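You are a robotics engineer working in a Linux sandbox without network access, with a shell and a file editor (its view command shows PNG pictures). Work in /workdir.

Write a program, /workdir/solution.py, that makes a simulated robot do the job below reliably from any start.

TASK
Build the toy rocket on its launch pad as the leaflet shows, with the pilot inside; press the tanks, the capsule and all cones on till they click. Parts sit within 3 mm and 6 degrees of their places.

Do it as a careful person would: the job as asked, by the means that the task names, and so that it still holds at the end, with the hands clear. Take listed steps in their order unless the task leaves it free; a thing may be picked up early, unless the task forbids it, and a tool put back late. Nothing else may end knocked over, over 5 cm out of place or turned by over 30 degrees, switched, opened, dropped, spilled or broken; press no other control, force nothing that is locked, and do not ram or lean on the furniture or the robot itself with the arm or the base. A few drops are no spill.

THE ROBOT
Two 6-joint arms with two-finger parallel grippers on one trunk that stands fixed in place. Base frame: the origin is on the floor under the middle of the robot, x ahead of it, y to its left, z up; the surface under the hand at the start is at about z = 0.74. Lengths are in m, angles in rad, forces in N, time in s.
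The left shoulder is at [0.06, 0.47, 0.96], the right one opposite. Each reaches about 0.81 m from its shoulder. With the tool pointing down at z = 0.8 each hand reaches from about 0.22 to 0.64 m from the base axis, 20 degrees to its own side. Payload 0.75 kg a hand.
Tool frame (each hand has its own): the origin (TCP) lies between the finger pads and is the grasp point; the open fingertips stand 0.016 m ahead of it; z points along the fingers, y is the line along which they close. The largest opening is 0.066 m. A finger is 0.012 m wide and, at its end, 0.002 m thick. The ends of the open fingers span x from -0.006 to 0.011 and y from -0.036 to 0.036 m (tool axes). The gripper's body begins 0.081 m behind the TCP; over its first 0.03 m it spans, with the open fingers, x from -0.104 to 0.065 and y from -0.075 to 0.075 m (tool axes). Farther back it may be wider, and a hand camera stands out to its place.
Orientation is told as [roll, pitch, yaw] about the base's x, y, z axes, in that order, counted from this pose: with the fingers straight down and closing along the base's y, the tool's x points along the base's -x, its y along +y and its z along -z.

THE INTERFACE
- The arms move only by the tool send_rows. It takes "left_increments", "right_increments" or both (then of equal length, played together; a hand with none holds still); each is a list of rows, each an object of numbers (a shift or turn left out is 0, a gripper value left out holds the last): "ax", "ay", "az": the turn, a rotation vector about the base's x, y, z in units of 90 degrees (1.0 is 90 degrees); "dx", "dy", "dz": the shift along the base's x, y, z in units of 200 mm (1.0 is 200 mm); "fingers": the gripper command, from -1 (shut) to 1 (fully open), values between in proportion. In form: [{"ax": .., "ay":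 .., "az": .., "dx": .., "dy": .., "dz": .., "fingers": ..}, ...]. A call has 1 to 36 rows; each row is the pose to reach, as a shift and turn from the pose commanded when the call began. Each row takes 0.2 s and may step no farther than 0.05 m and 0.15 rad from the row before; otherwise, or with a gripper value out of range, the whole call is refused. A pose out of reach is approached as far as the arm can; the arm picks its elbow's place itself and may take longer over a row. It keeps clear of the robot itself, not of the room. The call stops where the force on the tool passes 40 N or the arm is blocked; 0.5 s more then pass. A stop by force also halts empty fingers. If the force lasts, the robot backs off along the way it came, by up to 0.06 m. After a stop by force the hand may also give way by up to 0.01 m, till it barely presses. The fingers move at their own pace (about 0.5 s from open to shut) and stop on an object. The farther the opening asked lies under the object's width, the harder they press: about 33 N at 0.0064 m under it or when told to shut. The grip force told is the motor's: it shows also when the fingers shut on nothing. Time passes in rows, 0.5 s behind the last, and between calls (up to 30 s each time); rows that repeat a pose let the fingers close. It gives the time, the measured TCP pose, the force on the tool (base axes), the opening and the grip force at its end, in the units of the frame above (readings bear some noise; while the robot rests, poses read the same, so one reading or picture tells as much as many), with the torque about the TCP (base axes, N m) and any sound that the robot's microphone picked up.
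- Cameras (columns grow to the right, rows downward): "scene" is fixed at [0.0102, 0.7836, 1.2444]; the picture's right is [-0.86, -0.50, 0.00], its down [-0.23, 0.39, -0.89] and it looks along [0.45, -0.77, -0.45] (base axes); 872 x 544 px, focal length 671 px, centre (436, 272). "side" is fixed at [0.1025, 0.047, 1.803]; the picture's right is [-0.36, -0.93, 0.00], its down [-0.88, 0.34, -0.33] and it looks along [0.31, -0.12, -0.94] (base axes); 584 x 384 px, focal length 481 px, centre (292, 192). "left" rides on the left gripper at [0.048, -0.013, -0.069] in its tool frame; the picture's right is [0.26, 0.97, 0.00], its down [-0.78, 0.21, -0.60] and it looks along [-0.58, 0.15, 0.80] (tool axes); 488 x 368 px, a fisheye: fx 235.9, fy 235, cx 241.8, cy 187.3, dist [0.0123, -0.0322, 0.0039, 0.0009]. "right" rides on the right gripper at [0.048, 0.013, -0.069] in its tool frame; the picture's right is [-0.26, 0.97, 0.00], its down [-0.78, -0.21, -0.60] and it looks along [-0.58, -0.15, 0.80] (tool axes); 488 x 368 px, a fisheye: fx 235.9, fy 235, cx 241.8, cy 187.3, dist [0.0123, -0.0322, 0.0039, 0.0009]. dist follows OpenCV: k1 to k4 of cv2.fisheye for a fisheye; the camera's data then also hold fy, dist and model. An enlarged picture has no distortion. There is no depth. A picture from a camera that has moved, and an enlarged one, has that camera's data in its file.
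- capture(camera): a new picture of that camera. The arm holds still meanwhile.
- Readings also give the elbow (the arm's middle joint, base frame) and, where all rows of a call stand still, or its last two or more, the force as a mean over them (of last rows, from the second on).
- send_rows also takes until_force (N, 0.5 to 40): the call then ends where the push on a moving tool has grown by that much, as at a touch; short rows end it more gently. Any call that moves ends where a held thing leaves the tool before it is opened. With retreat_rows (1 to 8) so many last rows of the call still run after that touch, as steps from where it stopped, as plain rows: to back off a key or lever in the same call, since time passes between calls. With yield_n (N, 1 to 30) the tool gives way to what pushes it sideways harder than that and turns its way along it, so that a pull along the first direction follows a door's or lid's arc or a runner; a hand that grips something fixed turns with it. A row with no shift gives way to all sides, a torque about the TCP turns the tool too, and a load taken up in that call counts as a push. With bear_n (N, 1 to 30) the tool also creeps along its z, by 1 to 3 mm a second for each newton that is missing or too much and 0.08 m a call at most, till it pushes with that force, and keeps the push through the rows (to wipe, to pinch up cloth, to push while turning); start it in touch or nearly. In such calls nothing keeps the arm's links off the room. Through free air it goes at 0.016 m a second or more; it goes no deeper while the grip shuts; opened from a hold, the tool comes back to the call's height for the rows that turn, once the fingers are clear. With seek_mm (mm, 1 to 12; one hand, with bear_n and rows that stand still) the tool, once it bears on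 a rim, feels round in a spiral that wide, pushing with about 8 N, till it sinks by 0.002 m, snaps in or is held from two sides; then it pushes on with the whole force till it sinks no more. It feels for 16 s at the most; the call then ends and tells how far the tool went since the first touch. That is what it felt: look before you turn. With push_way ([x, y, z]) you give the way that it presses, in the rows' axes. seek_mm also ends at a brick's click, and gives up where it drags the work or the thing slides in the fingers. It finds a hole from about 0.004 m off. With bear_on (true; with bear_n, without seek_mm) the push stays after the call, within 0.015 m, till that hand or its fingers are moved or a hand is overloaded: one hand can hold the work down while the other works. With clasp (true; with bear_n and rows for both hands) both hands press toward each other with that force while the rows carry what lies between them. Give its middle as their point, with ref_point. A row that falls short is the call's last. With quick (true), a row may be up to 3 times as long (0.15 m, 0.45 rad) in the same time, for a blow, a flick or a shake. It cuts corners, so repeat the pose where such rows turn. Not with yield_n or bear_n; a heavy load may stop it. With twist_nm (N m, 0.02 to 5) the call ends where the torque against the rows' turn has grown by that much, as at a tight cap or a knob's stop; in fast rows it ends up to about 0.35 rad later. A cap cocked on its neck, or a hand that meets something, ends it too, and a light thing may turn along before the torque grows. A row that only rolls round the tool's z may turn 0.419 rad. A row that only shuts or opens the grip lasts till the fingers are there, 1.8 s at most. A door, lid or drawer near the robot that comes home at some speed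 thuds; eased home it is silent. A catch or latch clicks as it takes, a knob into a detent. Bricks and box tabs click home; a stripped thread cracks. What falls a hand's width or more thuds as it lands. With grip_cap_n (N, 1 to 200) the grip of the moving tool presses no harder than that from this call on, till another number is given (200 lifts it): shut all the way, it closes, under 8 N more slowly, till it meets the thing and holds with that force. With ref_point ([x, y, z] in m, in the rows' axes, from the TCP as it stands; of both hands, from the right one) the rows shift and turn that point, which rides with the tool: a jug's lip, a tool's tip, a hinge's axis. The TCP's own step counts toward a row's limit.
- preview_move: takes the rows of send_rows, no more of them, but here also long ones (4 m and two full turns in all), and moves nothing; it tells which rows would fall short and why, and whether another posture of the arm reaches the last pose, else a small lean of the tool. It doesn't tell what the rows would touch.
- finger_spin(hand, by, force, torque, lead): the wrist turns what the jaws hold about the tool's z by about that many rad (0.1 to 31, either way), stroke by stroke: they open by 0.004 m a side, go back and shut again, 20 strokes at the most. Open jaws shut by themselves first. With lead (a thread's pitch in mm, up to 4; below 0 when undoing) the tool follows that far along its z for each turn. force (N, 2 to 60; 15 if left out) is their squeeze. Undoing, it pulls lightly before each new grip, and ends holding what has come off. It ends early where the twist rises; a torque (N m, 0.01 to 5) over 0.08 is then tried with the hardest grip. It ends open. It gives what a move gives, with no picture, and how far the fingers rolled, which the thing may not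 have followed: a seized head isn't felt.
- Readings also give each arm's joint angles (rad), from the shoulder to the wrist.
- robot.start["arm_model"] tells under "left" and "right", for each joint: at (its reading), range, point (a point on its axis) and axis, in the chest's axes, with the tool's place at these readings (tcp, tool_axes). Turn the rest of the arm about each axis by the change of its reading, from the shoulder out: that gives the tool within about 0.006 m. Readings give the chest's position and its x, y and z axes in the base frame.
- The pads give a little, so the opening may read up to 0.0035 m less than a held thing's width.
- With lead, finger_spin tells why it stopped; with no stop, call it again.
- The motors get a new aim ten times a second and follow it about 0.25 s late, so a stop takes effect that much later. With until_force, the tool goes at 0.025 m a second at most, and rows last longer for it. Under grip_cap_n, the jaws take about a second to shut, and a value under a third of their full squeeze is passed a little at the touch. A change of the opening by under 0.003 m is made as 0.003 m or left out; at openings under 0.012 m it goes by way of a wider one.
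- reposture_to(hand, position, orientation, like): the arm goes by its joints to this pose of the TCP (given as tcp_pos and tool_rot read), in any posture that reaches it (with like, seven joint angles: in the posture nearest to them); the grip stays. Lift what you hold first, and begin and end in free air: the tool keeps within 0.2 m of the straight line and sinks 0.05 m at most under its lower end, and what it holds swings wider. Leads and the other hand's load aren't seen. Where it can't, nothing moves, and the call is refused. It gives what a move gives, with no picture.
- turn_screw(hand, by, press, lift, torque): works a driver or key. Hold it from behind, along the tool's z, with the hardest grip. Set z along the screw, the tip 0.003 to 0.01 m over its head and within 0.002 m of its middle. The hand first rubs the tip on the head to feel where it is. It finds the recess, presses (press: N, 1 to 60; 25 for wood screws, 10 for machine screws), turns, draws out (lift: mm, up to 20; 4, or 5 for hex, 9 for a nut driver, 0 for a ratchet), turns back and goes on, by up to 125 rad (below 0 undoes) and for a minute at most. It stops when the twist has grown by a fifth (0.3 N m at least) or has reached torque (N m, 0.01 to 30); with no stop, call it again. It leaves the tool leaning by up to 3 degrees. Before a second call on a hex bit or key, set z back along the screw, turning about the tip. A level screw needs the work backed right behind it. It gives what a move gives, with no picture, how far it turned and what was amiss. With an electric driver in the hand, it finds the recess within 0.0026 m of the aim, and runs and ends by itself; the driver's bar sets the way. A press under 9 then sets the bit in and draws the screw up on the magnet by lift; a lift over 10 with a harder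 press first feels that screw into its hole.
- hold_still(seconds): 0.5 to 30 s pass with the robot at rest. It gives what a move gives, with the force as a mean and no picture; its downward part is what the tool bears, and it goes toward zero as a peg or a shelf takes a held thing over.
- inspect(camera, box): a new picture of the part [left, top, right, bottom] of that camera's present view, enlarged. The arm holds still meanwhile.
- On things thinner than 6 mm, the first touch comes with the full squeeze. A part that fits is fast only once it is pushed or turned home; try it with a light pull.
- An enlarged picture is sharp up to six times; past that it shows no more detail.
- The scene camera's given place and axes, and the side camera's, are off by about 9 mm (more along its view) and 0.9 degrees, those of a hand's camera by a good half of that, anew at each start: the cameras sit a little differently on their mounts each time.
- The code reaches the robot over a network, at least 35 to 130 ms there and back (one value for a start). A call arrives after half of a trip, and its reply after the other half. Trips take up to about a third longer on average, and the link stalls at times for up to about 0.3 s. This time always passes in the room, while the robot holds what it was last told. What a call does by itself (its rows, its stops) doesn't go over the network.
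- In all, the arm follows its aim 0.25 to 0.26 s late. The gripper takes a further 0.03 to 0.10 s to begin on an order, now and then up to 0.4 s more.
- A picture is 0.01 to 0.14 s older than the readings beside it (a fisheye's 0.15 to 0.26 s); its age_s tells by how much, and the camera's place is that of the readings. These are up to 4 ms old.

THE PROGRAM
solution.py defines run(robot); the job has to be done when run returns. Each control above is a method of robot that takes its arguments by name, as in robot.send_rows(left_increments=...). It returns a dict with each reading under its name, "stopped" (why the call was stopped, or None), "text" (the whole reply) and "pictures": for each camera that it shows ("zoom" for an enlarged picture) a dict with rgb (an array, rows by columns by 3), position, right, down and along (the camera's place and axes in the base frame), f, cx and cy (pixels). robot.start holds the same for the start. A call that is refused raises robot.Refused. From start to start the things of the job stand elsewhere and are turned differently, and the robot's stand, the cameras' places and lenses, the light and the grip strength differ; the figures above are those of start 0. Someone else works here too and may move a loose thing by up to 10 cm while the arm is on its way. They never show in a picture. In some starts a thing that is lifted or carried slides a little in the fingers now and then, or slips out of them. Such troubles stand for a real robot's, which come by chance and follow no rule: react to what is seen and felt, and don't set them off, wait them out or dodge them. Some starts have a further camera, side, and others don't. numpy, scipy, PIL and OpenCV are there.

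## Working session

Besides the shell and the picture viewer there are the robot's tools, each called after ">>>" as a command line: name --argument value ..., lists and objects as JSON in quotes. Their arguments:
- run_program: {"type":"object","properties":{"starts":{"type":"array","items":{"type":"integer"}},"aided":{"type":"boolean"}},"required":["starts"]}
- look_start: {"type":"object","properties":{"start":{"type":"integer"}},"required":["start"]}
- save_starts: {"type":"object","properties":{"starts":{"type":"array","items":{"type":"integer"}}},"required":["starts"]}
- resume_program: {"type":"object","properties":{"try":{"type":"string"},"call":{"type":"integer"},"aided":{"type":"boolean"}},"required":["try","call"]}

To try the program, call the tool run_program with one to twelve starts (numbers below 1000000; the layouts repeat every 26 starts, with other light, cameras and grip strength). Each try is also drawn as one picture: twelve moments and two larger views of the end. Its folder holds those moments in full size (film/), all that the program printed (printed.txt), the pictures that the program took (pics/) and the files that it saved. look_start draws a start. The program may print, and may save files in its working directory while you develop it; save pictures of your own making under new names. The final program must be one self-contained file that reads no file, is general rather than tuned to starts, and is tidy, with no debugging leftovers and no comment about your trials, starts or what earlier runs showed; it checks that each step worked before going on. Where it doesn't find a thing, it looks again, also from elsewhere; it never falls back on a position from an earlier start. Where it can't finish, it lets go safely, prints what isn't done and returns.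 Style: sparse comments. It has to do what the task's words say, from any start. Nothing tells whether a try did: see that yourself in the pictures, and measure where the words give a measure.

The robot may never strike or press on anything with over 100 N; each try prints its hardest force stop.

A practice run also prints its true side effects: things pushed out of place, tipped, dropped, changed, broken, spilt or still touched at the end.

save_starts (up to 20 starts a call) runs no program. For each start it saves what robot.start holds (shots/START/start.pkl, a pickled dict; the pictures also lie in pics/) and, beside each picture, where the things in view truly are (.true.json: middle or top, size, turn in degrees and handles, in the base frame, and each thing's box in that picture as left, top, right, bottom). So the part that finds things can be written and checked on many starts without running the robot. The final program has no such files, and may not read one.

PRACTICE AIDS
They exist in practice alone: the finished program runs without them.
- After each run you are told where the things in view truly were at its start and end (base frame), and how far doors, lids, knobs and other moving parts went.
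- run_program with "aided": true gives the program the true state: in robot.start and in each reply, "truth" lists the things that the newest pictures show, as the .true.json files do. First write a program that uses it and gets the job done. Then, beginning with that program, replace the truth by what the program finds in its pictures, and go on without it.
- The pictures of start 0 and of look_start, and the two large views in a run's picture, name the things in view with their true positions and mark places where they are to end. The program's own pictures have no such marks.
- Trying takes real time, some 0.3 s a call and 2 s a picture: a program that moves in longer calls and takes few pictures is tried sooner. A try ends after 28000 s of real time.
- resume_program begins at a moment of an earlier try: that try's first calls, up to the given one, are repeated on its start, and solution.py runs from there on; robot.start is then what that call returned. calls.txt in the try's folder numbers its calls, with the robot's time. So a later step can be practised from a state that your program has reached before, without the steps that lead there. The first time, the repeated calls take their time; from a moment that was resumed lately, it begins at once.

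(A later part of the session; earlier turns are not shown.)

```bash
cd /workdir; cat src/e_arm.py src/f_search.py
```

```text
# ---------------------------------------------------------------- the arms

TABLE = 0.74
OPEN = 0.066
FLAW_SIZE = np.r_[[0.04] * 6, [0.006] * 3, [0.007] * 3, [0.01] * 7]
STIFFNESS = np.array([250, 255, 250, 35, 100, 8])
SAG = np.array([0, -0.022, -0.011, 0, 0, 0])
FRICTION = np.array([0.005, 0.014, 0.009, 0.002, 0.002, 0.006])
FINGERTIP = np.array([0.003, 0.0, 0.012])
USUAL_FLAWS = np.r_[np.zeros(12), 0.0, 0.02, 0.01, -0.015, -0.008, 0.0, 0.005]


class Trouble(Exception):
    """A step did not go as planned and may be tried again."""


def about_z(a):
    c, s = np.cos(a), np.sin(a)
    return np.array([[c, -s, 0], [s, c, 0], [0, 0, 1]])


def about_y(a):
    c, s = np.cos(a), np.sin(a)
    return np.array([[c, 0, s], [0, 1, 0], [-s, 0, c]])


def pointing(p, tilt, yaw):
    """The tool at p, its fingers swung out from straight down by tilt, toward yaw."""
    return pose(about_z(yaw) @ about_y(np.pi - tilt), p)


class Chain:
    """The nominal kinematics of an arm: shoulder, elbow and a spherical wrist."""

    def __init__(self, start, side):
        model = start["arm_model"][side]
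        point = np.array(model["point"])
        self.shoulder = point[1] + np.round(start["chest position"], 2)
        upper = point[3] - point[1]
        self.upper, self.fore, self.hand = norm(upper), norm(point[5] - point[3]), norm(model["tcp"] - point[5])
        self.crook = np.arctan2(upper @ np.cross(model["axis"][1], UP), upper[2]) - model["at"][1]
        self.limits = np.delete(model["range"], 2, 0)
        self.stretch = 0.98 * (self.upper + self.fore)

    def forward(self, q):
        base = about_z(q[0])
        fore = base @ about_y(q[1] + q[2])
        R = fore @ about_z(q[3]) @ about_y(q[4]) @ about_z(q[5])
        elbow = self.shoulder + self.upper * (base @ about_y(q[1] + self.crook))[:, 2]
        return pose(R, elbow + self.fore * fore[:, 2] + self.hand * R[:, 2])

    def inverse(self, T):
        """The joints for pose T; a wrist out of reach is drawn in toward the shoulder."""
        w = T[:3, 3] - self.hand * T[:3, 2] - self.shoulder
        out = min(np.hypot(w[0], w[1]), np.sqrt(max(self.stretch ** 2 - w[2] ** 2, 0.01)))
        d, pitch = np.hypot(out, w[2]), np.arctan2(out, w[2])
        a, b = (np.arccos(np.clip((u * u + d * d - v * v) / (2 * u * d), -1, 1))
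                for u, v in ((self.upper, self.fore), (self.fore, self.upper)))
        M = (about_z(heading(w)) @ about_y(pitch + b)).T @ T[:3, :3]
        return np.array([heading(w), pitch - a - self.crook, a + b + self.crook, np.arctan2(M[1, 2], M[0, 2]),
                         np.arccos(np.clip(M[2, 2], -1, 1)), np.arctan2(M[2, 1], -M[2, 0])])

    def axes(self, q):
        """The joints' axes and a point on each."""
        base = about_z(q[0])
        fore = base @ about_y(q[1] + q[2])
        roll = fore @ about_z(q[3])
        elbow = self.shoulder + self.upper * (base @ about_y(q[1] + self.crook))[:, 2]
        wrist = elbow + self.fore * fore[:, 2]
        return (np.array([UP, base[:, 1], base[:, 1], fore[:, 2], roll[:, 1], (roll @ about_y(q[4]))[:, 2]]),
                np.array([self.shoulder, self.shoulder, elbow, wrist, wrist, wrist]))

    def bent(self, q, flaws):
        """How far the true joints lie from their readings: offsets and sag under gravity."""
        axes = self.axes(q)[0]
        x, y, _ = axes[5]
        hand = axes @ [-y, x, 0]
        upper, fore, k = np.sin(q[1] + self.crook), np.sin(q[1] + q[2]), flaws[12:]
        return flaws[:6] + [0, k[0] * upper + k[1] * fore + k[2] * hand[1], k[3] * fore + k[4] * hand[2],
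                            k[5] * hand[3], k[6] * hand[4], 0]


class Arm:
    """One arm with its camera. Poses are true ones, as far as the calibration (flaws, tip) knows."""

    def __init__(self, robot, side):
        self.robot, self.side, self.sign = robot, side, 1 if side == "left" else -1
        self.chain = Chain(robot.start, side)
        self.flaws, self.tip, self.gain = USUAL_FLAWS.copy(), np.zeros(3), 1.0
        self.snaps, self.adrift = 0, True
        self.read(robot.start)
        self.aim, self.lag = self.q, np.array([-0.0055, -0.007, -0.004, -0.003, -0.002, -0.006])
        self.settled, self.last_lag = np.zeros(6), self.lag
        self.lens = View(robot.start["pictures"][side])
        self.mount = inv(self.chain.forward(self.q)) @ self.lens.told
        self.seen_tip = apply(inv(self.mount), FINGERTIP)

    def read(self, reply):
        R = Rotation.from_euler("xyz", reply[self.side + "_tool_rot"]).as_matrix() @ about_y(np.pi)
        self.q = self.chain.inverse(pose(R, reply[self.side + "_tcp_pos"]))
        self.width = reply[self.side + "_width"]
        self.force = np.array(reply[self.side + "_ft_force"])

    def call(self, control, **arguments):
        """Sends one call and listens for parts that snap home or pop off again."""
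        try:
            reply = getattr(self.robot, control)(**arguments)
        except self.robot.Refused as refusal:
            raise Trouble(f"{control} was refused: {refusal}")
        heard = " ".join(line for line in reply["text"].splitlines() if line.startswith("heard"))
        self.snaps += heard.count("snap") - heard.count("pop")
        return reply

    def tool(self, q=None):
        q = self.q if q is None else q
        return self.chain.forward(q + self.chain.bent(q, self.flaws)) @ pose(None, self.tip)

    def camera(self, q, flaws=None):
        flaws = self.flaws if flaws is None else flaws
        return self.chain.forward(q + self.chain.bent(q, flaws)) @ nudged(self.mount, flaws[6:12])

    def tip_offset(self, flaws):
        return apply(nudged(self.mount, flaws[6:12]), self.seen_tip) - FINGERTIP

    def joints(self, T):
        true = self.chain.inverse(T @ pose(None, -self.tip))
        return true - self.chain.bent(true - self.chain.bent(true, self.flaws), self.flaws)

    def play(self, qs, width=None):
        """Commands these joint readings one after the other, in as many rows as it takes."""
        steps = [self.aim]
        for q in qs:
            last = steps[-1]
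            d = gap(self.chain.forward(q), self.chain.forward(last))
            n = int(max(norm(d[:3]) / 0.04, norm(d[3:]) / 0.13, np.abs(q - last).max() / 0.2)) + 1
            steps += [last + (q - last) * (i + 1) / n for i in range(n)]
        for first in range(1, len(steps), 36):
            origin, part = self.chain.forward(self.aim), steps[first:first + 36]
            moves = [gap(self.chain.forward(q), origin) / np.repeat([0.2, np.pi / 2], 3) for q in part]
            rows = [dict(zip(("dx", "dy", "dz", "ax", "ay", "az"), map(float, m))) for m in moves]
            if width is not None:
                rows[0]["fingers"] = float(np.clip(2 * width / OPEN - 1, -1, 1))
            reply = self.call("send_rows", **{self.side + "_increments": rows})
            self.read(reply)
            self.aim = part[-1]
            self.adrift |= "out of reach" in reply["text"]
            behind = gap(self.chain.forward(self.aim), self.chain.forward(self.q))
            if reply["stopped"] or norm(behind[:3]) > 0.09 or norm(behind[3:]) > 0.4:
                self.aim, self.adrift = self.q, True
                raise Trouble(f"the {self.side} arm {reply['stopped'] or 'does not get there'}")

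    def reset(self, q):
        """Goes to q by an absolute command, so that the commanded pose is known again."""
        T = self.chain.forward(q)
        angles = Rotation.from_matrix(T[:3, :3] @ about_y(np.pi)).as_euler("xyz")
        self.read(self.call("reposture_to", hand=self.side, position=T[:3, 3].tolist(), orientation=angles.tolist()))
        self.aim, self.adrift = q, False

    def route(self, poses):
        """Joints along straight lines through these poses; the wrist turns as its joints would."""
        qs = [self.aim]
        for T in poses:
            a, b = qs[-1], self.joints(T)
            p = self.tool(a)[:3, 3]
            d = gap(self.tool(b), self.tool(a))
            n = int(max(norm(d[:3]) / 0.033, norm(d[3:]) / 0.11, np.abs(b - a).max() / 0.11)) + 1
            for s in np.arange(1, n) / n:
                between = a + s * (b - a)
                q = self.joints(pose(self.tool(between)[:3, :3], p + s * d[:3]))
                qs.append(q if np.abs(q - between).max() < 0.6 else between)
            qs += [b, b]
        return qs[1:]

    def move(self, *poses, width=None):
        self.play(self.route(poses), width)

    def grip(self, width):
        self.play([self.aim], width)

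    def run_up(self, q, side=1):
        """A posture above q from which every joint comes down to q against its friction."""
        high = q + [0.014 * side, -0.042, -0.03, 0, 0, 0]
        wrist = self.chain.axes(high)[1][5]
        R = self.chain.forward(q)[:3, :3]
        d = self.chain.inverse(pose(R, wrist + self.chain.hand * R[:, 2]))[3:] - q[3:]
        down = self.chain.inverse(shifted(self.chain.forward(q), -0.01 * UP))[3:] - q[3:]
        way = np.where(np.abs(down) > 0.002, -np.sign(down), np.where(d < 0, -1, 1))
        return np.r_[high[:3], q[3:] + way * np.maximum(way * d, 0.018)]

    def settle(self, T, via=(), side=1, width=None):
        """Comes down to T in the way that repeats best, allowing for the lag seen before."""
        q = self.joints(T)
        up = self.run_up(q, side) - q
        way = np.r_[side, 1, 1, np.sign(up[3:])]
        again = np.abs(q - self.settled).max() < 0.08
        lag = self.last_lag if again else self.lag
        aim = q + lag * way
        lead = self.route([*via, self.tool(aim + up)])
        self.play(lead + [aim + s * up for s in (0.65, 0.35, 0.12, 0, 0)], width)
        seen = (aim - self.q) * way
        self.lag = self.lag + 0.2 * np.clip(seen - self.lag, -0.006, 0.006)
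        self.settled, self.last_lag = q, lag + 0.8 * np.clip(seen - lag, -0.008, 0.008)

    def creep(self, shift, rows=3):
        """Goes on from the commanded pose by a short straight way."""
        T = self.tool(self.aim)
        self.play([self.joints(shifted(T, shift * min(k / rows, 1))) for k in range(1, rows + 2)])

    def rise(self, height):
        """Lifts the hand straight up, after taking up the joints' friction."""
        line = [self.joints(shifted(self.tool(), z * UP)) for z in np.linspace(0, height, int(height / 0.012) + 2)]
        slack = SAG + FRICTION * np.clip((line[-1] - line[0]) / 0.006, -1, 1)
        self.play([q + slack for q in line + line[-1:]])

    def sink(self, shift):
        """Creeps on in short steps and ends early where something holds the hand back."""
        start, steps = self.tool()[:3, 3], int(norm(shift) / 0.007) + 1
        for k in range(1, steps + 1):
            self.creep(shift / steps, 2)
            if (start + shift * k / steps - self.tool()[:3, 3]) @ unit(shift) > 0.004:
                break

    def push(self, q, point, *forces):
        """From the command q, which brings a held part into touch, bears on it at a point with these forces."""
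        axes, pivots = self.chain.axes(q)
        aims = [q + np.cross(axes, point - pivots) @ force / STIFFNESS for force in forces]
        self.play([(self.aim + aims[0]) / 2, *aims, aims[-1]])

    def wiggle(self, point, down):
        """Bears lightly on a held part that has caught, and leans it to all sides in turn."""
        touch = self.q + self.lag * [0, 1, 1, 0, 0, 0]
        sides = [5 * np.sin(np.pi * k / 26) ** 0.5 * level(k * np.pi / 6) for k in range(1, 26)]
        self.push(touch, point, *(5 * down + side for side in sides), 5 * down)

    def look(self, points=None, margin=10):
        """A picture, enlarged on these points if any are given. It carries the camera's pose."""
        picture = None
        if points is not None:
            uv = self.lens.project(apply(inv(self.camera(self.q)), points))
            low, high = np.maximum(uv.min(0) - margin, 0), np.minimum(uv.max(0) + margin, self.lens.size)
            if (high - low).min() > 16 and (high - low).max() < 400:
                box = [int(v) for v in (*low, *high)]
                picture = self.call("inspect", camera=self.side, box=box)["pictures"]["zoom"]
        view = View(picture or self.call("capture", camera=self.side)["pictures"][self.side], self.gain)
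        view.q = self.chain.inverse(view.told @ inv(self.mount))
        view.arm, view.width = self, self.width
        return self.placed(view)

    def placed(self, view):
        view.pose = self.camera(view.q)
        view.C = inv(view.pose)
        view.hand = (fingers(view.width), self.tool(view.q))
        return view


class Landmark:
    """The pad at one resting place, with the fits of it that the arms' cameras gave."""

    def __init__(self, T):
        self.T = upright([T[0, 3], T[1, 3], TABLE], heading(T[:3, 0]))
        self.sightings = []

    def add(self, view, found):
        R = np.kron(np.eye(2), view.C[:3, :3])
        doubt = 4 * np.linalg.inv(R @ found.info @ R.T) + np.diag(np.repeat([0.4 * MM, 0.2 * DEG], 3) ** 2)
        self.sightings.append((view.arm, view.q, view.C @ found.T, np.linalg.cholesky(np.linalg.inv(doubt)).T))

    def misses(self):
        return [norm(gap(arm.camera(q) @ seen, self.T)[:3]) for arm, q, seen, _ in self.sightings]


def calibrate(arms, marks):
    """Fits the arms' flaws and the landmarks' places to all sightings."""
    n = len(USUAL_FLAWS) * len(arms)

    def unpack(x):
        return dict(zip(arms, x[:n].reshape(len(arms), -1))), [upright([a, b, x[n]], c) for a, b, c in
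                                                               x[n + 1:].reshape(-1, 3)]

    def misfit(x):
        flaws, places = unpack(x)
        errors = [[(x[n] - TABLE) / (2 * MM)]]
        for arm in arms:
            errors += [(flaws[arm] - USUAL_FLAWS) / FLAW_SIZE, arm.tip_offset(flaws[arm]) / (1.2 * MM)]
        for mark, T in zip(marks, places):
            for arm, q, seen, weight in mark.sightings:
                e = weight @ gap(inv(arm.camera(q, flaws[arm])) @ T, seen)
                errors.append(e / (1 + e @ e / 40) ** 0.35)
        return np.concatenate(errors)

    x = np.concatenate([arm.flaws for arm in arms] + [[TABLE]] + [[*m.T[:2, 3], heading(m.T[:3, 0])] for m in marks])
    flaws, places = unpack(least_squares(misfit, x, x_scale=0.01, max_nfev=15, ftol=1e-3).x)
    for arm in arms:
        arm.flaws, arm.tip = flaws[arm], arm.tip_offset(flaws[arm])
    for mark, T in zip(marks, places):
        mark.T = T


# ---------------------------------------------------------------- finding things

def corners(shape, T):
    return apply(T, shape.corners)


def balance(view):
    """The gain that makes the grey table in this view neutral and of a usual brightness."""
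    rgb = view.rgb[:view.size[1] // 2].reshape(-1, 3) + 1
    tone = rgb.mean(1)
    rgb = rgb[(tone > 0.6 * np.percentile(tone, 80)) & (np.ptp(rgb, axis=1) < 0.3 * tone) & (tone < 245)]
    return 140 / np.median(rgb, 0) if len(rgb) > 500 else 1.0


def on_plane(view, uv, z):
    """Where the rays of these pixels meet the level z."""
    rays = view.rays(np.atleast_2d(uv)) @ view.pose[:3, :3].T
    return view.pose[:3, 3] + rays * ((z - view.pose[2, 3]) / np.minimum(rays[:, 2], -0.05))[:, None]


def fit(view, shape, T, stiffness, others=(), reaches=(16, 8, 4, 3), start=None):
    """A body believed at T, fitted to one view; all poses are in the base frame."""
    return Fit(shape, T if start is None else start, [(view, view.C, [view.hand, *others])], T, stiffness, reaches)


def bettered(view, shape, T, found, shifts, stiffness, others):
    """The best of the fits that start at these shifts from T, if it is clearly better than the one found."""
    best = max((fit(view, shape, shifted(T, d), stiffness, others, (12, 6, 3)) for d in shifts), key=lambda f: f.score)
    return best if best.score > found.score + 0.015 else found


def locate(view, shape, T, reach, stiffness, others=(), tries=2):
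    """Like fit, for a body that may lie as much as reach (m) off T."""
    seen = view.C @ T
    hidden = [(s, view.C @ P) for s, P in (view.hand, *others)]
    starts = [view.pose @ pose(R) @ seen for R in best_shifts(view, shape, seen, hidden, reach / norm(seen[:3, 3]), tries)]
    fits = [fit(view, shape, pose(T[:3, :3], S[:3, 3]), stiffness, others, start=S) for S in starts]
    best = max(fits or [fit(view, shape, T, stiffness, others)], key=lambda f: f.score)
    if tries > 1:
        ray = unit(apply(best.T, shape.middle) - view.pose[:3, 3])
        best = bettered(view, shape, best.T, best, np.outer([-1, 1], min(reach, 0.005) * ray), stiffness, others)
    return best


def spot_pad(view):
    """Where the largest yellow patch of a whole picture lies, if it has the pad's size."""
    yellow = cv2.morphologyEx((view.tint(YELLOW) > 0.5).astype(np.uint8), cv2.MORPH_OPEN, np.ones((3, 3)))
    _, labels, stats, _ = cv2.connectedComponentsWithStats(yellow)
    for label in 1 + np.argsort(-stats[1:, cv2.CC_STAT_AREA])[:3]:
        v, u = np.nonzero(labels == label)
        (x, y), r = cv2.minEnclosingCircle(on_plane(view, np.c_[u, v], TABLE + 0.016)[:, :2].astype(np.float32))
        if 0.055 < r < 0.13 and len(u) > 300:
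            return upright([x, y, TABLE])
    return None


def turned_pad(view, T):
    """The bare pad near T, however it is turned: one fit for each way that its pegs may lie."""
    pad = SHAPES["pad"]
    guesses = [T @ spun(k * 15 * DEG) for k in range(4)]
    T = max((locate(view, pad, S, 0.025, spread(S, 0.02, 0.04, 0.15), (), 1) for S in guesses), key=lambda f: f.score).T
    return [fit(view, pad, T @ spun(k * 60 * DEG), spread(T, 0.01, 0.04, 0.05)) for k in range(3)]


def find_fingers(arm, views):
    """Finds the open fingertips in the camera's frame. Only they stay dark in all the views."""
    view = View({**views[0].picture, "rgb": np.max([v.picture["rgb"] for v in views], 0)}, arm.gain)
    shape, T = fingers(views[0].width), inv(arm.mount)
    sight, fits = unit(apply(T, FINGERTIP)), []
    for depth in np.arange(-15, 16, 5) * MM:
        S = shifted(T, depth * sight)
        for R in best_shifts(view, shape, S, [], 0.2):
            start = shifted(S, (R - np.eye(3)) @ apply(S, FINGERTIP))
            fits.append(Fit(shape, start, [(view, np.eye(4), [])], T, spread(T, 0.008, 0.007, 0.007), (16, 8, 4, 3)))

    def both(f):
        return min(f.share((f.points[:, 2] > -0.02) & (side * f.points[:, 1] > 0) & f.strong) for side in (-1, 1))

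    best = max(fits, key=both)
    if both(best) < 0.4:
        raise Trouble(f"the {arm.side} camera does not show its fingers")
    arm.seen_tip = apply(best.T, FINGERTIP)
    arm.flaws[6:9] -= arm.tip_offset(arm.flaws)
    return best


def finger_mask(view):
    """The pixels that the hand's own fingers may cover."""
    v, u = np.mgrid[2:view.size[1]:4, 2:view.size[0]:4]
    shape, T = view.hand
    depth = cast([(shape, view.C @ T)], view.rays(np.c_[u.ravel(), v.ravel()]))[0].reshape(u.shape)
    mask = cv2.dilate(np.isfinite(depth).astype(np.uint8), np.ones((3, 3)))
    return cv2.resize(mask, tuple(view.size), interpolation=cv2.INTER_NEAREST) > 0


class Survey:
    """Whole pictures taken from several sides, read on a grid that lies over the table."""

    LOW, STEP, CELL, SIZE = np.array([0.0, -0.765]), 0.003, 15, (315, 510)

    def __init__(self, views):
        self.views = views
        v, u = np.mgrid[:views[0].size[1], :views[0].size[0]]
        self.clear = [view.inside(np.dstack([u, v]), 3) & ~finger_mask(view) for view in views]

    @classmethod
    def point(cls, i, j, z):
        return np.stack(np.broadcast_arrays(cls.LOW[0] + cls.STEP * i, cls.LOW[1] + cls.STEP * j, z), -1)

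    @classmethod
    def grid(cls, z):
        return cls.point(*np.indices(cls.SIZE), z)

    @classmethod
    def index(cls, P):
        ij = np.round((np.asarray(P)[..., :2] - cls.LOW) / cls.STEP).astype(int)
        return tuple(np.moveaxis(np.clip(ij, 0, np.array(cls.SIZE) - 1), -1, 0))

    def pixels(self, k, uv):
        u, v = np.moveaxis(np.clip(np.round(uv), 0, self.views[k].size - 1).astype(int), -1, 0)
        return v, u

    def tinted(self, colour, z, slack=1):
        """For each grid point at height z, the share of the views seeing it that show this colour there."""
        P, shown, seen = self.grid(z).reshape(-1, 3), 0.0, 0.0
        for k, view in enumerate(self.views):
            X = apply(view.C, P)
            at = self.pixels(k, view.project(X))
            clear = self.clear[k][at] & (np.linalg.norm(X, axis=1) < 0.55)
            tint = cv2.dilate(view.tint(colour) * self.clear[k], np.ones((slack, slack)))
            shown, seen = shown + tint[at] * clear, seen + clear
        return (shown / np.maximum(seen, 1.5)).reshape(self.SIZE)

    def match(self, k, shape, T, shifts):
        """How well the outline at T, moved by each shift, meets edges of its colours in view k; how much is seen."""
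        view = self.views[k]
        line = Outline(view, shape, view.C @ T, (), 4.0)
        i = np.flatnonzero(line.strong)
        if len(i) < 10:
            return 0.0, 0.0
        i = i[np.linspace(0, len(i) - 1, min(len(i), 48)).astype(int)]
        uv = view.project(apply(view.C, (apply(T, line.points[i]) + shifts[:, None]).reshape(-1, 3)))
        a, b = (self.pixels(k, uv.reshape(len(shifts), -1, 2) + s * line.normal[i]) for s in (-2.0, 2.0))
        contrast = np.linalg.norm(view.rgb[a] - view.rgb[b], axis=2) / ((view.rgb[a] + view.rgb[b]).mean(2) / 2 + 40)
        fits = view.colours[(*a, line.sides[0, i])] / 255 ** 2 * view.colours[(*b, line.sides[1, i])]
        clear = self.clear[k][a] & self.clear[k][b]
        return (contrast / (contrast + 0.2) * fits * clear).mean(1), clear.mean(1)

    def find(self, shape, colour, stances, region, count):
        """The likeliest poses at so many spots within a region of the grid. Stances are poses about the origin."""
        n, found = self.CELL, []

        def cells(grid):
            return grid.reshape(-1, n, self.SIZE[1] // n, n).max((1, 3))

        height = apply(stances[0], shape.middle)[2]
        likely = cells(cv2.dilate(self.tinted(colour, TABLE + height, 7), np.ones((7, 7))) * region) > 0.5
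        shifts = self.point(*np.mgrid[:n, :n], 0.0).reshape(-1, 3) - self.point(n // 2, n // 2, 0.0)
        for stance in stances:
            score, seen = np.zeros((2, len(self.views), *self.SIZE), np.float32)
            for i, j in np.argwhere(likely) * n:
                T = shifted(stance, self.point(i + n // 2, j + n // 2, TABLE + 0.004))
                for k in range(len(self.views)):
                    for grid, value in zip((score, seen), self.match(k, shape, T, shifts)):
                        grid[k, i:i + n, j:j + n] = np.resize(value, (n, n))
            score, seen = (sum(cv2.dilate(g, np.ones((3, 3))) + g for g in grids) for grids in (score, seen))
            total = score / (seen + 1) * region
            likely &= cells(total) >= np.sort(cells(total), None)[-6 * count]
            for _ in range(count):
                i, j = np.unravel_index(total.argmax(), total.shape)
                found.append((float(total[i, j]), shifted(stance, self.point(i, j, TABLE + 0.005))))
                total[max(i - 6, 0):i + 7, max(j - 6, 0):j + 7] = 0
        poses = []
        for score, T in sorted(found, key=lambda f: -f[0]):
            if score > 0.15 and all(norm(apply(T, shape.middle) - apply(S, shape.middle)) > 0.021 for S in poses):
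                poses.append(T)
        return poses[:count]


def find_notch(grey, region):
    """The corner of the cut-out at the table's far left, in which a higher bench stands."""
    template = np.zeros((81, 81), np.float32)
    template[34:, 34:], template[40:, 40:], template[46:, 46:] = 1, -1, 0
    score = cv2.filter2D(np.float32(grey - 0.5), -1, template / np.abs(template).sum()) * region
    if score.max() < 0.15:
        raise Trouble("the table's far left corner does not show")
    return Survey.point(*np.unravel_index(score.argmax(), score.shape), 0.0)[:2] - Survey.STEP / 2
```

```bash
cd /workdir; cat src/d_vision.py; cat src/b_shapes.py
```

```text
# ---------------------------------------------------------------- pictures and model fitting

def ramp(x, lo, hi):
    return np.clip((x - lo) / (hi - lo), 0, 1)


def colour_maps(rgb):
    """For each colour of the kit, how well each pixel agrees with it (0 to 1)."""
    top, low = rgb.max(2), rgb.min(2)
    sat = (top - low) / (top + 10)
    hue = cv2.cvtColor(rgb, cv2.COLOR_RGB2HSV)[..., 0]

    def tint(middle, half, soft, least):
        return ramp(np.abs(wrap(hue - middle, 360)), half + soft, half) * ramp(sat, least - 0.15, least)

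    pale = ramp(sat, 0.42, 0.25)
    black = np.maximum(ramp(top, 45, 25), ramp(top, 130, 60) * pale)
    red = np.maximum(tint(0, 10, 7, 0.5), tint(2, 9, 4, 0.24) * ramp(top, 80, 120))
    return np.stack([np.ones_like(top), tint(50, 9, 6, 0.35), tint(18, 8, 6, 0.62), red,
                     tint(225, 20, 15, 0.42), tint(125, 40, 15, 0.42), pale * ramp(top, 35, 70),
                     pale * ramp(top, 235, 200), black, tint(30, 8, 7, 0.35) * ramp(sat, 0.85, 0.7), black], 2)


class View:
    """A picture with its lens. Poses handed to it are in the camera's frame."""

    def __init__(self, picture, gain=1.0):
        self.picture = picture
        self.rgb = cv2.GaussianBlur(picture["rgb"].astype(np.float32), (0, 0), 0.7) * np.float32(gain)
        self.size = np.array(self.rgb.shape[1::-1])
        self.f = np.array([picture["f"], picture.get("fy", picture["f"])])
        self.centre = np.array([picture["cx"], picture["cy"]]) - 0.5
        self.dist = picture.get("dist")
        self.colours = (255 * colour_maps(self.rgb)).astype(np.uint8)
        self.told = pose(ortho(np.array([picture[k] for k in ("right", "down", "along")]).T), picture["position"])

    def bend(self, t):
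        return t * np.polyval(np.r_[self.dist[::-1], 1], t * t)

    def project(self, P):
        if self.dist is None:
            return P[:, :2] / np.maximum(P[:, 2:], 1e-4) * self.f + self.centre
        r = np.hypot(P[:, 0], P[:, 1]) + 1e-12
        return P[:, :2] * (self.bend(np.minimum(np.arctan2(r, P[:, 2]), 1.6)) / r)[:, None] * self.f + self.centre

    def rays(self, uv):
        xy = (np.asarray(uv, float) - self.centre) / self.f
        if self.dist is None:
            return unit(np.c_[xy, np.ones(len(xy))])
        r = np.linalg.norm(xy, axis=1) + 1e-12
        table = np.linspace(0, 1.6, 400)
        t = np.interp(r, self.bend(table), table)
        return np.c_[xy * (np.sin(t) / r)[:, None], np.cos(t)]

    def inside(self, uv, margin=0):
        good = ((uv >= margin) & (uv <= self.size - 1 - margin)).all(-1)
        if self.dist is not None:
            good &= np.linalg.norm(uv - self.centre, axis=-1) < 1.02 * self.f[0] - margin
        return good

    def sample(self, uv):
        uv = uv.astype(np.float32)
        return cv2.remap(self.rgb, uv[..., 0], uv[..., 1], cv2.INTER_LINEAR, borderMode=cv2.BORDER_REPLICATE)

    def agrees(self, uv, colour, beside):
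        """How well these pixels show a colour; the unknown background is taken to differ from a hue beside it."""
        u, v = np.moveaxis(np.clip(np.round(uv), 0, self.size - 1).astype(int), -1, 0)
        behind = (colour == NOTHING) & (beside <= GREEN)
        return self.colours[v, u, colour] / 255 - 0.7 * behind * self.colours[v, u, beside] / 255

    def tint(self, colour):
        return self.colours[..., colour] / np.float32(255)


def cast(bodies, rays):
    """Distance, colour and number of the first of the (shape, pose) bodies on each ray."""
    depth, colour, which = np.full(len(rays), np.inf), np.zeros(len(rays), int), np.full(len(rays), -1)
    for k, (shape, T) in enumerate(bodies):
        t, c = shape.cast(-T[:3, 3] @ T[:3, :3], rays @ T[:3, :3])
        nearer = t < depth
        depth[nearer], colour[nearer], which[nearer] = t[nearer], c[nearer], k
    return depth, colour, which


class Outline:
    """The edge points of a body that a view should show, with the colours on their two sides."""

    def __init__(self, view, shape, T, others=(), pixels=7.0):
        self.view = view
        middle = apply(T, shape.middle)
        near = view.project(np.array([middle, middle + norm(middle) * 0.01 * unit(np.cross(middle, [0, 1, 0.1]))]))
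        self.scale = max(norm(near[1] - near[0]), 0.5) / (norm(middle) * 0.01)
        self.step = max(pixels / self.scale, shape.radius / 70)
        P, D = shape.edges(-T[:3, 3] @ T[:3, :3], self.step)
        X = apply(T, P)
        uv = view.project(X)
        tangent = view.project(X + 1e-5 * D @ T[:3, :3].T) - uv
        i = np.flatnonzero(view.inside(uv, 4) & (X[:, 2] > 0.005)
                           & (np.linalg.norm(tangent, axis=1) > 0.25e-5 * self.scale))
        normal = unit(tangent[i])[:, ::-1] * [1, -1]
        rays = view.rays(np.vstack([uv[i] + s * normal for s in (-0.3, 0.3, -2.5, 2.5)]))
        depth, colour, which = (a.reshape(4, -1) for a in cast([(shape, T), *others], rays))
        behind = depth[:2] - np.linalg.norm(X[i], axis=1)
        slack = 0.25 * MM + 1.2 / self.scale
        seen = behind.max(0) > -slack
        self.rim = (which[0] == 0) != (which[1] == 0)
        seen &= ~((colour[2:] == FINGER).any(0) & (colour[2:] == BLACK).any(0))
        self.index = i[seen]
        self.points, self.uv, self.normal = P[self.index], uv[self.index], normal[seen]
        self.sides, self.rim = colour[2:, seen], self.rim[seen]
        self.strong = (self.sides[0] != self.sides[1])
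        self.weight = np.where(self.strong, 1.0, 0.4)
        alike = (self.normal @ self.normal.T) ** 2 @ self.weight / max(self.weight.sum(), 1)
        self.weight *= np.clip(0.5 / (alike + 1e-6), 1, 4)

    def scan(self, reach):
        """For each point and each whole offset along its normal: edge strength and likeness."""
        view = self.view
        s = np.arange(-reach - 3, reach + 4)
        uv = self.uv[:, None] + s[None, :, None] * self.normal[:, None]
        across = 1.5 * (self.normal[:, ::-1] * [1, -1])[:, None]
        rgb = (view.sample(uv - across) + view.sample(uv) + view.sample(uv + across)) / 3
        slope = np.linalg.norm(rgb[:, 2:] - rgb[:, :-2], axis=2)
        contrast = (slope / (rgb[:, 1:-1].mean(2) + 40))[:, 2:-2]
        a, b = self.sides[..., None]
        fits = view.agrees(uv[:, :-6], a, b) * view.agrees(uv[:, 6:], b, a)
        likeness = contrast ** 2 / (contrast ** 2 + 0.12 ** 2) * (0.1 + 0.9 * fits) * view.inside(uv[:, 3:-3], 1)
        return slope[:, 1:-1], likeness

    def candidates(self, reach):
        """The sub-pixel offsets of the edges near each point, with their likeness."""
        slope, likeness = self.scan(reach)
        a, b, c = slope[:, :-2], slope[:, 1:-1], slope[:, 2:]
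        peak = (b > a) & (b >= c)
        offset = np.arange(-reach, reach + 1) + np.where(peak, 0.5 * (a - c) / np.minimum(a - 2 * b + c, -1e-6), 0)
        return offset, likeness * peak * (b / (b.max(1, keepdims=True) + 1e-6)) ** 0.3

    def offsets(self, T):
        """How far the points have moved along their normals at pose T, and the rates of that."""
        X = apply(T, self.points)
        uv = self.view.project(X)
        rate = np.stack([((self.view.project(X + 1e-6 * e) - uv) * self.normal).sum(1) for e in np.eye(3)], 1) * 1e6
        return ((uv - self.uv) * self.normal).sum(1), np.c_[rate, np.cross(X - T[:3, 3], rate)]


def blend(offset, likeness, moved, sigma):
    """The likely edge offset from each point and how much to trust it."""
    d = offset - moved[:, None]
    w = likeness * np.exp(-0.5 * (d / sigma) ** 2)
    total = w.sum(1)
    return (w * d).sum(1) / (total + 1e-9), total / (total + 0.15)


def spread(T, shift, tilt, spin, axis=None):
    """The stiffness of a belief in pose T: its uncertainty in place, across its axis and about it."""
    axis = T[:3, 2] if axis is None else axis
    K = np.zeros((6, 6))
    K[:3, :3] = np.eye(3) / shift ** 2
    K[3:, 3:] = np.eye(3) / tilt ** 2 + np.outer(axis, axis) * (spin ** -2 - tilt ** -2)
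    return K


class Fit:
    """A body's pose refined against its edges in views (view, frame to camera, other bodies)."""

    def __init__(self, shape, T, views, belief, stiffness, reaches=(16, 8, 4, 3)):
        self.info = stiffness
        for reach in reaches:
            sets = []
            for view, C, others in views:
                line = Outline(view, shape, C @ T, [(s, C @ P) for s, P in others], 7.0 if reach > 4 else 5.0)
                if len(line.points) >= 5:
                    sets.append((line, C, *line.candidates(reach)))
            for sigma in np.geomspace(reach * 0.5, max(0.7, reach * 0.15), 5):
                H, g = stiffness.copy(), stiffness @ gap(belief, T)
                for line, C, offset, likeness in sets:
                    moved, J = line.offsets(C @ T)
                    J = np.c_[J[:, :3] @ C[:3, :3], J[:, 3:] @ C[:3, :3]]
                    error, trust = blend(offset, likeness, moved, sigma)
                    w = trust * line.weight / (1.5 * sigma) ** 2
                    H += J.T @ (J * w[:, None])
                    g += J.T @ (w * error)
                T = nudged(T, np.linalg.solve(H, g))
                self.info = H
        self.T = T
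        self.points = np.vstack([np.zeros((0, 3))] + [s[0].points for s in sets])
        self.weight = np.concatenate([[]] + [s[0].weight for s in sets])
        self.strong = np.concatenate([[]] + [s[0].strong for s in sets]) > 0
        self.trust = np.concatenate([[]] + [blend(offset, likeness, line.offsets(C @ T)[0], 1.0)[1]
                                            for line, C, offset, likeness in sets])
        self.count, self.score = self.weight.sum(), self.share(self.weight > 0)

    def share(self, chosen):
        """How well the chosen edge points are borne out by the pictures."""
        return float(self.weight[chosen] @ self.trust[chosen] / max(self.weight[chosen].sum(), 10))


def best_shifts(view, shape, T, others, reach, count=1):
    """The turns of the line of sight, within reach (rad), at which a body best fits the picture."""
    line = Outline(view, shape, T, others)
    if line.strong.sum() < 8:
        return []
    middle = apply(T, shape.middle)
    pixels = reach * norm(middle) * line.scale
    size = shape.radius * line.scale
    cell = max(1.0, min(size / 25, 6.0), pixels / 45)
    small = cv2.resize(view.rgb, None, fx=1 / cell, fy=1 / cell, interpolation=cv2.INTER_AREA)
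    tints = np.dstack([cv2.resize(view.tint(k), small.shape[1::-1], interpolation=cv2.INTER_AREA)
                       for k in range(view.colours.shape[2])])
    n = int(np.ceil(pixels / cell))
    m = n + 5
    small = np.pad(small, ((m, m), (m, m), (0, 0)), "edge")
    tints = np.pad(tints, ((m, m), (m, m), (0, 0)), constant_values=0.5)
    total = np.zeros((2 * n + 1, 2 * n + 1), np.float32)
    chosen = np.flatnonzero(line.strong)
    for i in chosen[::len(chosen) // 150 + 1]:
        ends = np.round((line.uv[i] + 0.5) / cell - 0.5 + np.outer([-1.6, 1.6], line.normal[i])).astype(int) + m
        a, b = (np.s_[v - n:v + n + 1, u - n:u + n + 1] for u, v in ends)
        contrast = np.linalg.norm(small[a] - small[b], axis=2) / ((small[a] + small[b]).mean(2) / 2 + 40)
        fits = tints[a][..., line.sides[0, i]] * tints[b][..., line.sides[1, i]]
        total += line.weight[i] * contrast / (contrast + 0.25) * (0.1 + 0.9 * fits)
    y, x = np.mgrid[-n:n + 1, -n:n + 1]
    total = cv2.GaussianBlur(total, (0, 0), 0.8) * (1 - 0.15 * (x * x + y * y) / n ** 2)
    found = []
    for _ in range(count):
        v, u = np.unravel_index(total.argmax(), total.shape)
        uv = view.project(middle[None]) + cell * np.array([u - n, v - n])
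        found.append(swing(unit(middle), view.rays(uv)[0]))
        total[np.hypot(x + n - u, y + n - v) < max(3, 0.2 * size / cell)] = 0
    return found


# ---------------------------------------------------------------- solids (given in mm)

NOTHING, YELLOW, ORANGE, RED, BLUE, GREEN, WHITE, GREY, BLACK, WOOD, FINGER = range(11)


def along_lines(A, B, step):
    """Evenly spaced points on the lines from A to B, with their directions."""
    if not len(A):
        return np.zeros((0, 3)), np.zeros((0, 3))
    n = np.maximum(1, np.round(np.linalg.norm(B - A, axis=1) / step)).astype(int)
    i = np.repeat(np.arange(len(A)), n)
    s = (np.arange(n.sum()) - np.repeat(np.cumsum(n) - n, n) + 0.5) / n[i]
    return A[i] + (B - A)[i] * s[:, None], unit(B - A)[i]


class Lathe:
    """A turned solid. Each (r, z, colour) starts a band; the outline runs up the outside."""

    def __init__(self, outline, at=(0, 0)):
        self.at = np.array([at[0], at[1], 0]) * MM
        rz = np.array([p[:2] for p in outline], float) * MM
        self.a, self.b = rz[:-1], rz[1:]
        self.colour = np.array([p[2] for p in outline[:-1]])
        d = unit(self.b - self.a)
        self.normal = np.c_[d[:, 1], -d[:, 0]]
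        sharp = ((d[:-1] * d[1:]).sum(1) < np.cos(12 * DEG)) | (self.colour[:-1] != self.colour[1:])
        self.rings = [(k, *rz[k], crease) for k, crease in enumerate([True, *sharp, True]) if rz[k, 0] > 0.3 * MM]
        self.corners = np.array([[r * np.cos(a), r * np.sin(a), z] for r, z in rz
                                 for a in np.arange(12) * np.pi / 6]) + self.at

    def cast(self, eye, rays):
        o = eye - self.at
        (r0, z0), (r1, z1) = self.a.T, self.b.T
        dx, dy, dz = rays.T[:, :, None]
        flat = np.abs(z1 - z0) < 1e-7
        k = (r1 - r0) / np.where(flat, 1, z1 - z0)
        ro = r0 + k * (o[2] - z0)
        A = dx * dx + dy * dy - (k * dz) ** 2
        B = o[0] * dx + o[1] * dy - ro * k * dz
        C = o[0] ** 2 + o[1] ** 2 - ro ** 2
        with np.errstate(all="ignore"):
            t = (-B - np.sign(z1 - z0) * np.sqrt(B * B - A * C)) / A
            z = o[2] + t * dz
            good = (z - z0) * (z - z1) <= 0
            t = np.where(flat, (z0 - o[2]) / dz, t)
            r = np.hypot(o[0] + t * dx, o[1] + t * dy)
            good = np.where(flat, (r - r0) * (r - r1) <= 0, good) & (t > 0)
        t = np.where(good, t, np.inf)
        return t.min(1), self.colour[t.argmin(1)]

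    def edges(self, eye, step):
        o = eye - self.at
        P, D = [], []
        for k, r, z, crease in self.rings:
            n = max(8, int(round(2 * np.pi * r / step)))
            a = (np.arange(n) + 0.5) * 2 * np.pi / n
            if not crease:
                facing = np.c_[o[0] * np.cos(a) + o[1] * np.sin(a) - r, np.full(n, o[2] - z)] @ self.normal[k - 1:k + 1].T
                a = a[facing.prod(1) < 0]
            P.append(np.c_[r * np.cos(a), r * np.sin(a), np.full(len(a), z)])
            D.append(np.c_[-np.sin(a), np.cos(a), 0 * a])
        nr, nz = self.normal.T
        with np.errstate(all="ignore"):
            c = (nr * self.a[:, 0] + nz * (self.a[:, 1] - o[2])) / (nr * np.hypot(o[0], o[1]))
        grazed = (nr > 0.05) & (np.abs(c) < 1)
        for side in (-1, 1):
            a = heading(o) + side * np.arccos(c[grazed])
            A, B = (np.c_[e[grazed, 0] * np.cos(a), e[grazed, 0] * np.sin(a), e[grazed, 1]]
                    for e in (self.a, self.b))
            p, d = along_lines(A, B, step)
            P.append(p)
            D.append(d)
        return np.vstack(P) + self.at, np.vstack(D)


class Hull:
    """A convex solid."""

    def __init__(self, points, colour):
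        self.corners = np.array(points, float) * MM
        self.colour = colour
        hull = ConvexHull(self.corners)
        eq = hull.equations
        self.planes = eq[np.unique(eq.round(6) + 0.0, axis=0, return_index=True)[1]]
        lines = sorted((tuple(sorted(np.delete(hull.simplices[i], k))), i, j)
                       for i, near in enumerate(hull.neighbors) for k, j in enumerate(near)
                       if i < j and eq[i, :3] @ eq[j, :3] < 0.9999)
        self.lines = np.array([l[0] for l in lines])
        self.faces = eq[[l[1:] for l in lines], :]

    def cast(self, eye, rays):
        rate = rays @ self.planes[:, :3].T
        with np.errstate(all="ignore"):
            t = -(self.planes[:, :3] @ eye + self.planes[:, 3]) / rate
        near = np.where(rate < 0, t, -np.inf).max(1)
        far = np.where(rate >= 0, t, np.inf).min(1)
        return np.where((near < far) & (far > 0), np.maximum(near, 1e-4), np.inf), np.full(len(rays), self.colour)

    def edges(self, eye, step):
        front = self.faces[..., :3] @ eye + self.faces[..., 3] > 0
        sharp = (self.faces[:, 0, :3] * self.faces[:, 1, :3]).sum(1) < np.cos(24 * DEG)
        lines = self.lines[(front[:, 0] != front[:, 1]) | (front[:, 0] & sharp)]
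        return along_lines(self.corners[lines[:, 0]], self.corners[lines[:, 1]], step)


class Plate:
    """Closed outlines (outer and holes) drawn out from z0 to z1."""

    def __init__(self, loops, z0, z1, colour):
        loops = [np.array(l, float) * MM for l in loops]
        self.a = np.vstack(loops)
        self.b = np.vstack([np.roll(l, -1, 0) for l in loops])
        self.before = np.vstack([np.roll(l, 1, 0) for l in loops])
        self.z = np.array([z0, z1]) * MM
        self.colour = colour
        self.corners = np.vstack([np.c_[self.a, np.full(len(self.a), z)] for z in self.z])

    def cast(self, eye, rays):
        e, w = self.b - self.a, self.a - eye[:2]
        dx, dy, dz = rays.T[:, :, None]
        with np.errstate(all="ignore"):
            det = dx * e[:, 1] - dy * e[:, 0]
            t = (w[:, 0] * e[:, 1] - w[:, 1] * e[:, 0]) / det
            s = (w[:, 0] * dy - w[:, 1] * dx) / det
            crossed = (s >= 0) & (s < 1)
            z = eye[2] + t * dz
            wall = np.where(crossed & (t > 0) & (z >= self.z[0]) & (z <= self.z[1]), t, np.inf).min(1)
            cap = (self.z[int(eye[2] > self.z.mean())] - eye[2]) / dz
        inside = ((crossed & (t > cap)).sum(1) % 2 == 1) & (cap[:, 0] > 0)
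        return np.minimum(wall, np.where(inside, cap[:, 0], np.inf)), np.full(len(rays), self.colour)

    def edges(self, eye, step):
        u, v, w = unit(self.a - self.before), unit(self.b - self.a), self.a - eye[:2]
        grazed = (u[:, 0] * w[:, 1] - u[:, 1] * w[:, 0]) * (v[:, 0] * w[:, 1] - v[:, 1] * w[:, 0]) < 0
        posts = self.a[grazed | ((u * v).sum(1) < np.cos(35 * DEG))]

        def at(P, z):
            return np.c_[P, np.full(len(P), z)]

        z0, z1 = self.z
        return along_lines(np.vstack([at(self.a, z0), at(self.a, z1), at(posts, z0)]),
                           np.vstack([at(self.b, z0), at(self.b, z1), at(posts, z1)]), step)


class Placed:
    """A whole shape at a pose, as one solid of a larger shape."""

    def __init__(self, shape, T):
        self.shape, self.T, self.back = shape, T, inv(T)
        self.corners = apply(T, shape.corners)

    def cast(self, eye, rays):
        return self.shape.cast(apply(self.back, eye), rays @ self.T[:3, :3])

    def edges(self, eye, step):
        P, D = self.shape.edges(apply(self.back, eye), step)
        return apply(self.T, P), D @ self.T[:3, :3].T


class Shape:
    def __init__(self, *solids):
        self.solids = solids
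        self.balls = []
        for s in solids:
            middle = (s.corners.min(0) + s.corners.max(0)) / 2
            self.balls.append((middle, 1.05 * np.linalg.norm(s.corners - middle, axis=1).max()))
        corners = np.vstack([s.corners for s in solids])
        self.corners = corners[ConvexHull(corners).vertices]
        self.middle = (corners.min(0) + corners.max(0)) / 2
        self.radius = np.linalg.norm(corners - self.middle, axis=1).max()

    def cast(self, eye, rays):
        """Distance and colour of the first hit along each unit ray."""
        depth, colour = np.full(len(rays), np.inf), np.zeros(len(rays), int)
        for solid, (middle, radius) in zip(self.solids, self.balls):
            to = middle - eye
            i = np.flatnonzero(to @ to - (rays @ to) ** 2 < radius ** 2)
            if len(i):
                t, c = solid.cast(eye, rays[i])
                nearer = t < depth[i]
                depth[i[nearer]], colour[i[nearer]] = t[nearer], c[nearer]
        return depth, colour

    def edges(self, eye, step):
        P, D = zip(*(s.edges(eye, step) for s in self.solids))
        return np.vstack(P), np.vstack(D)
```

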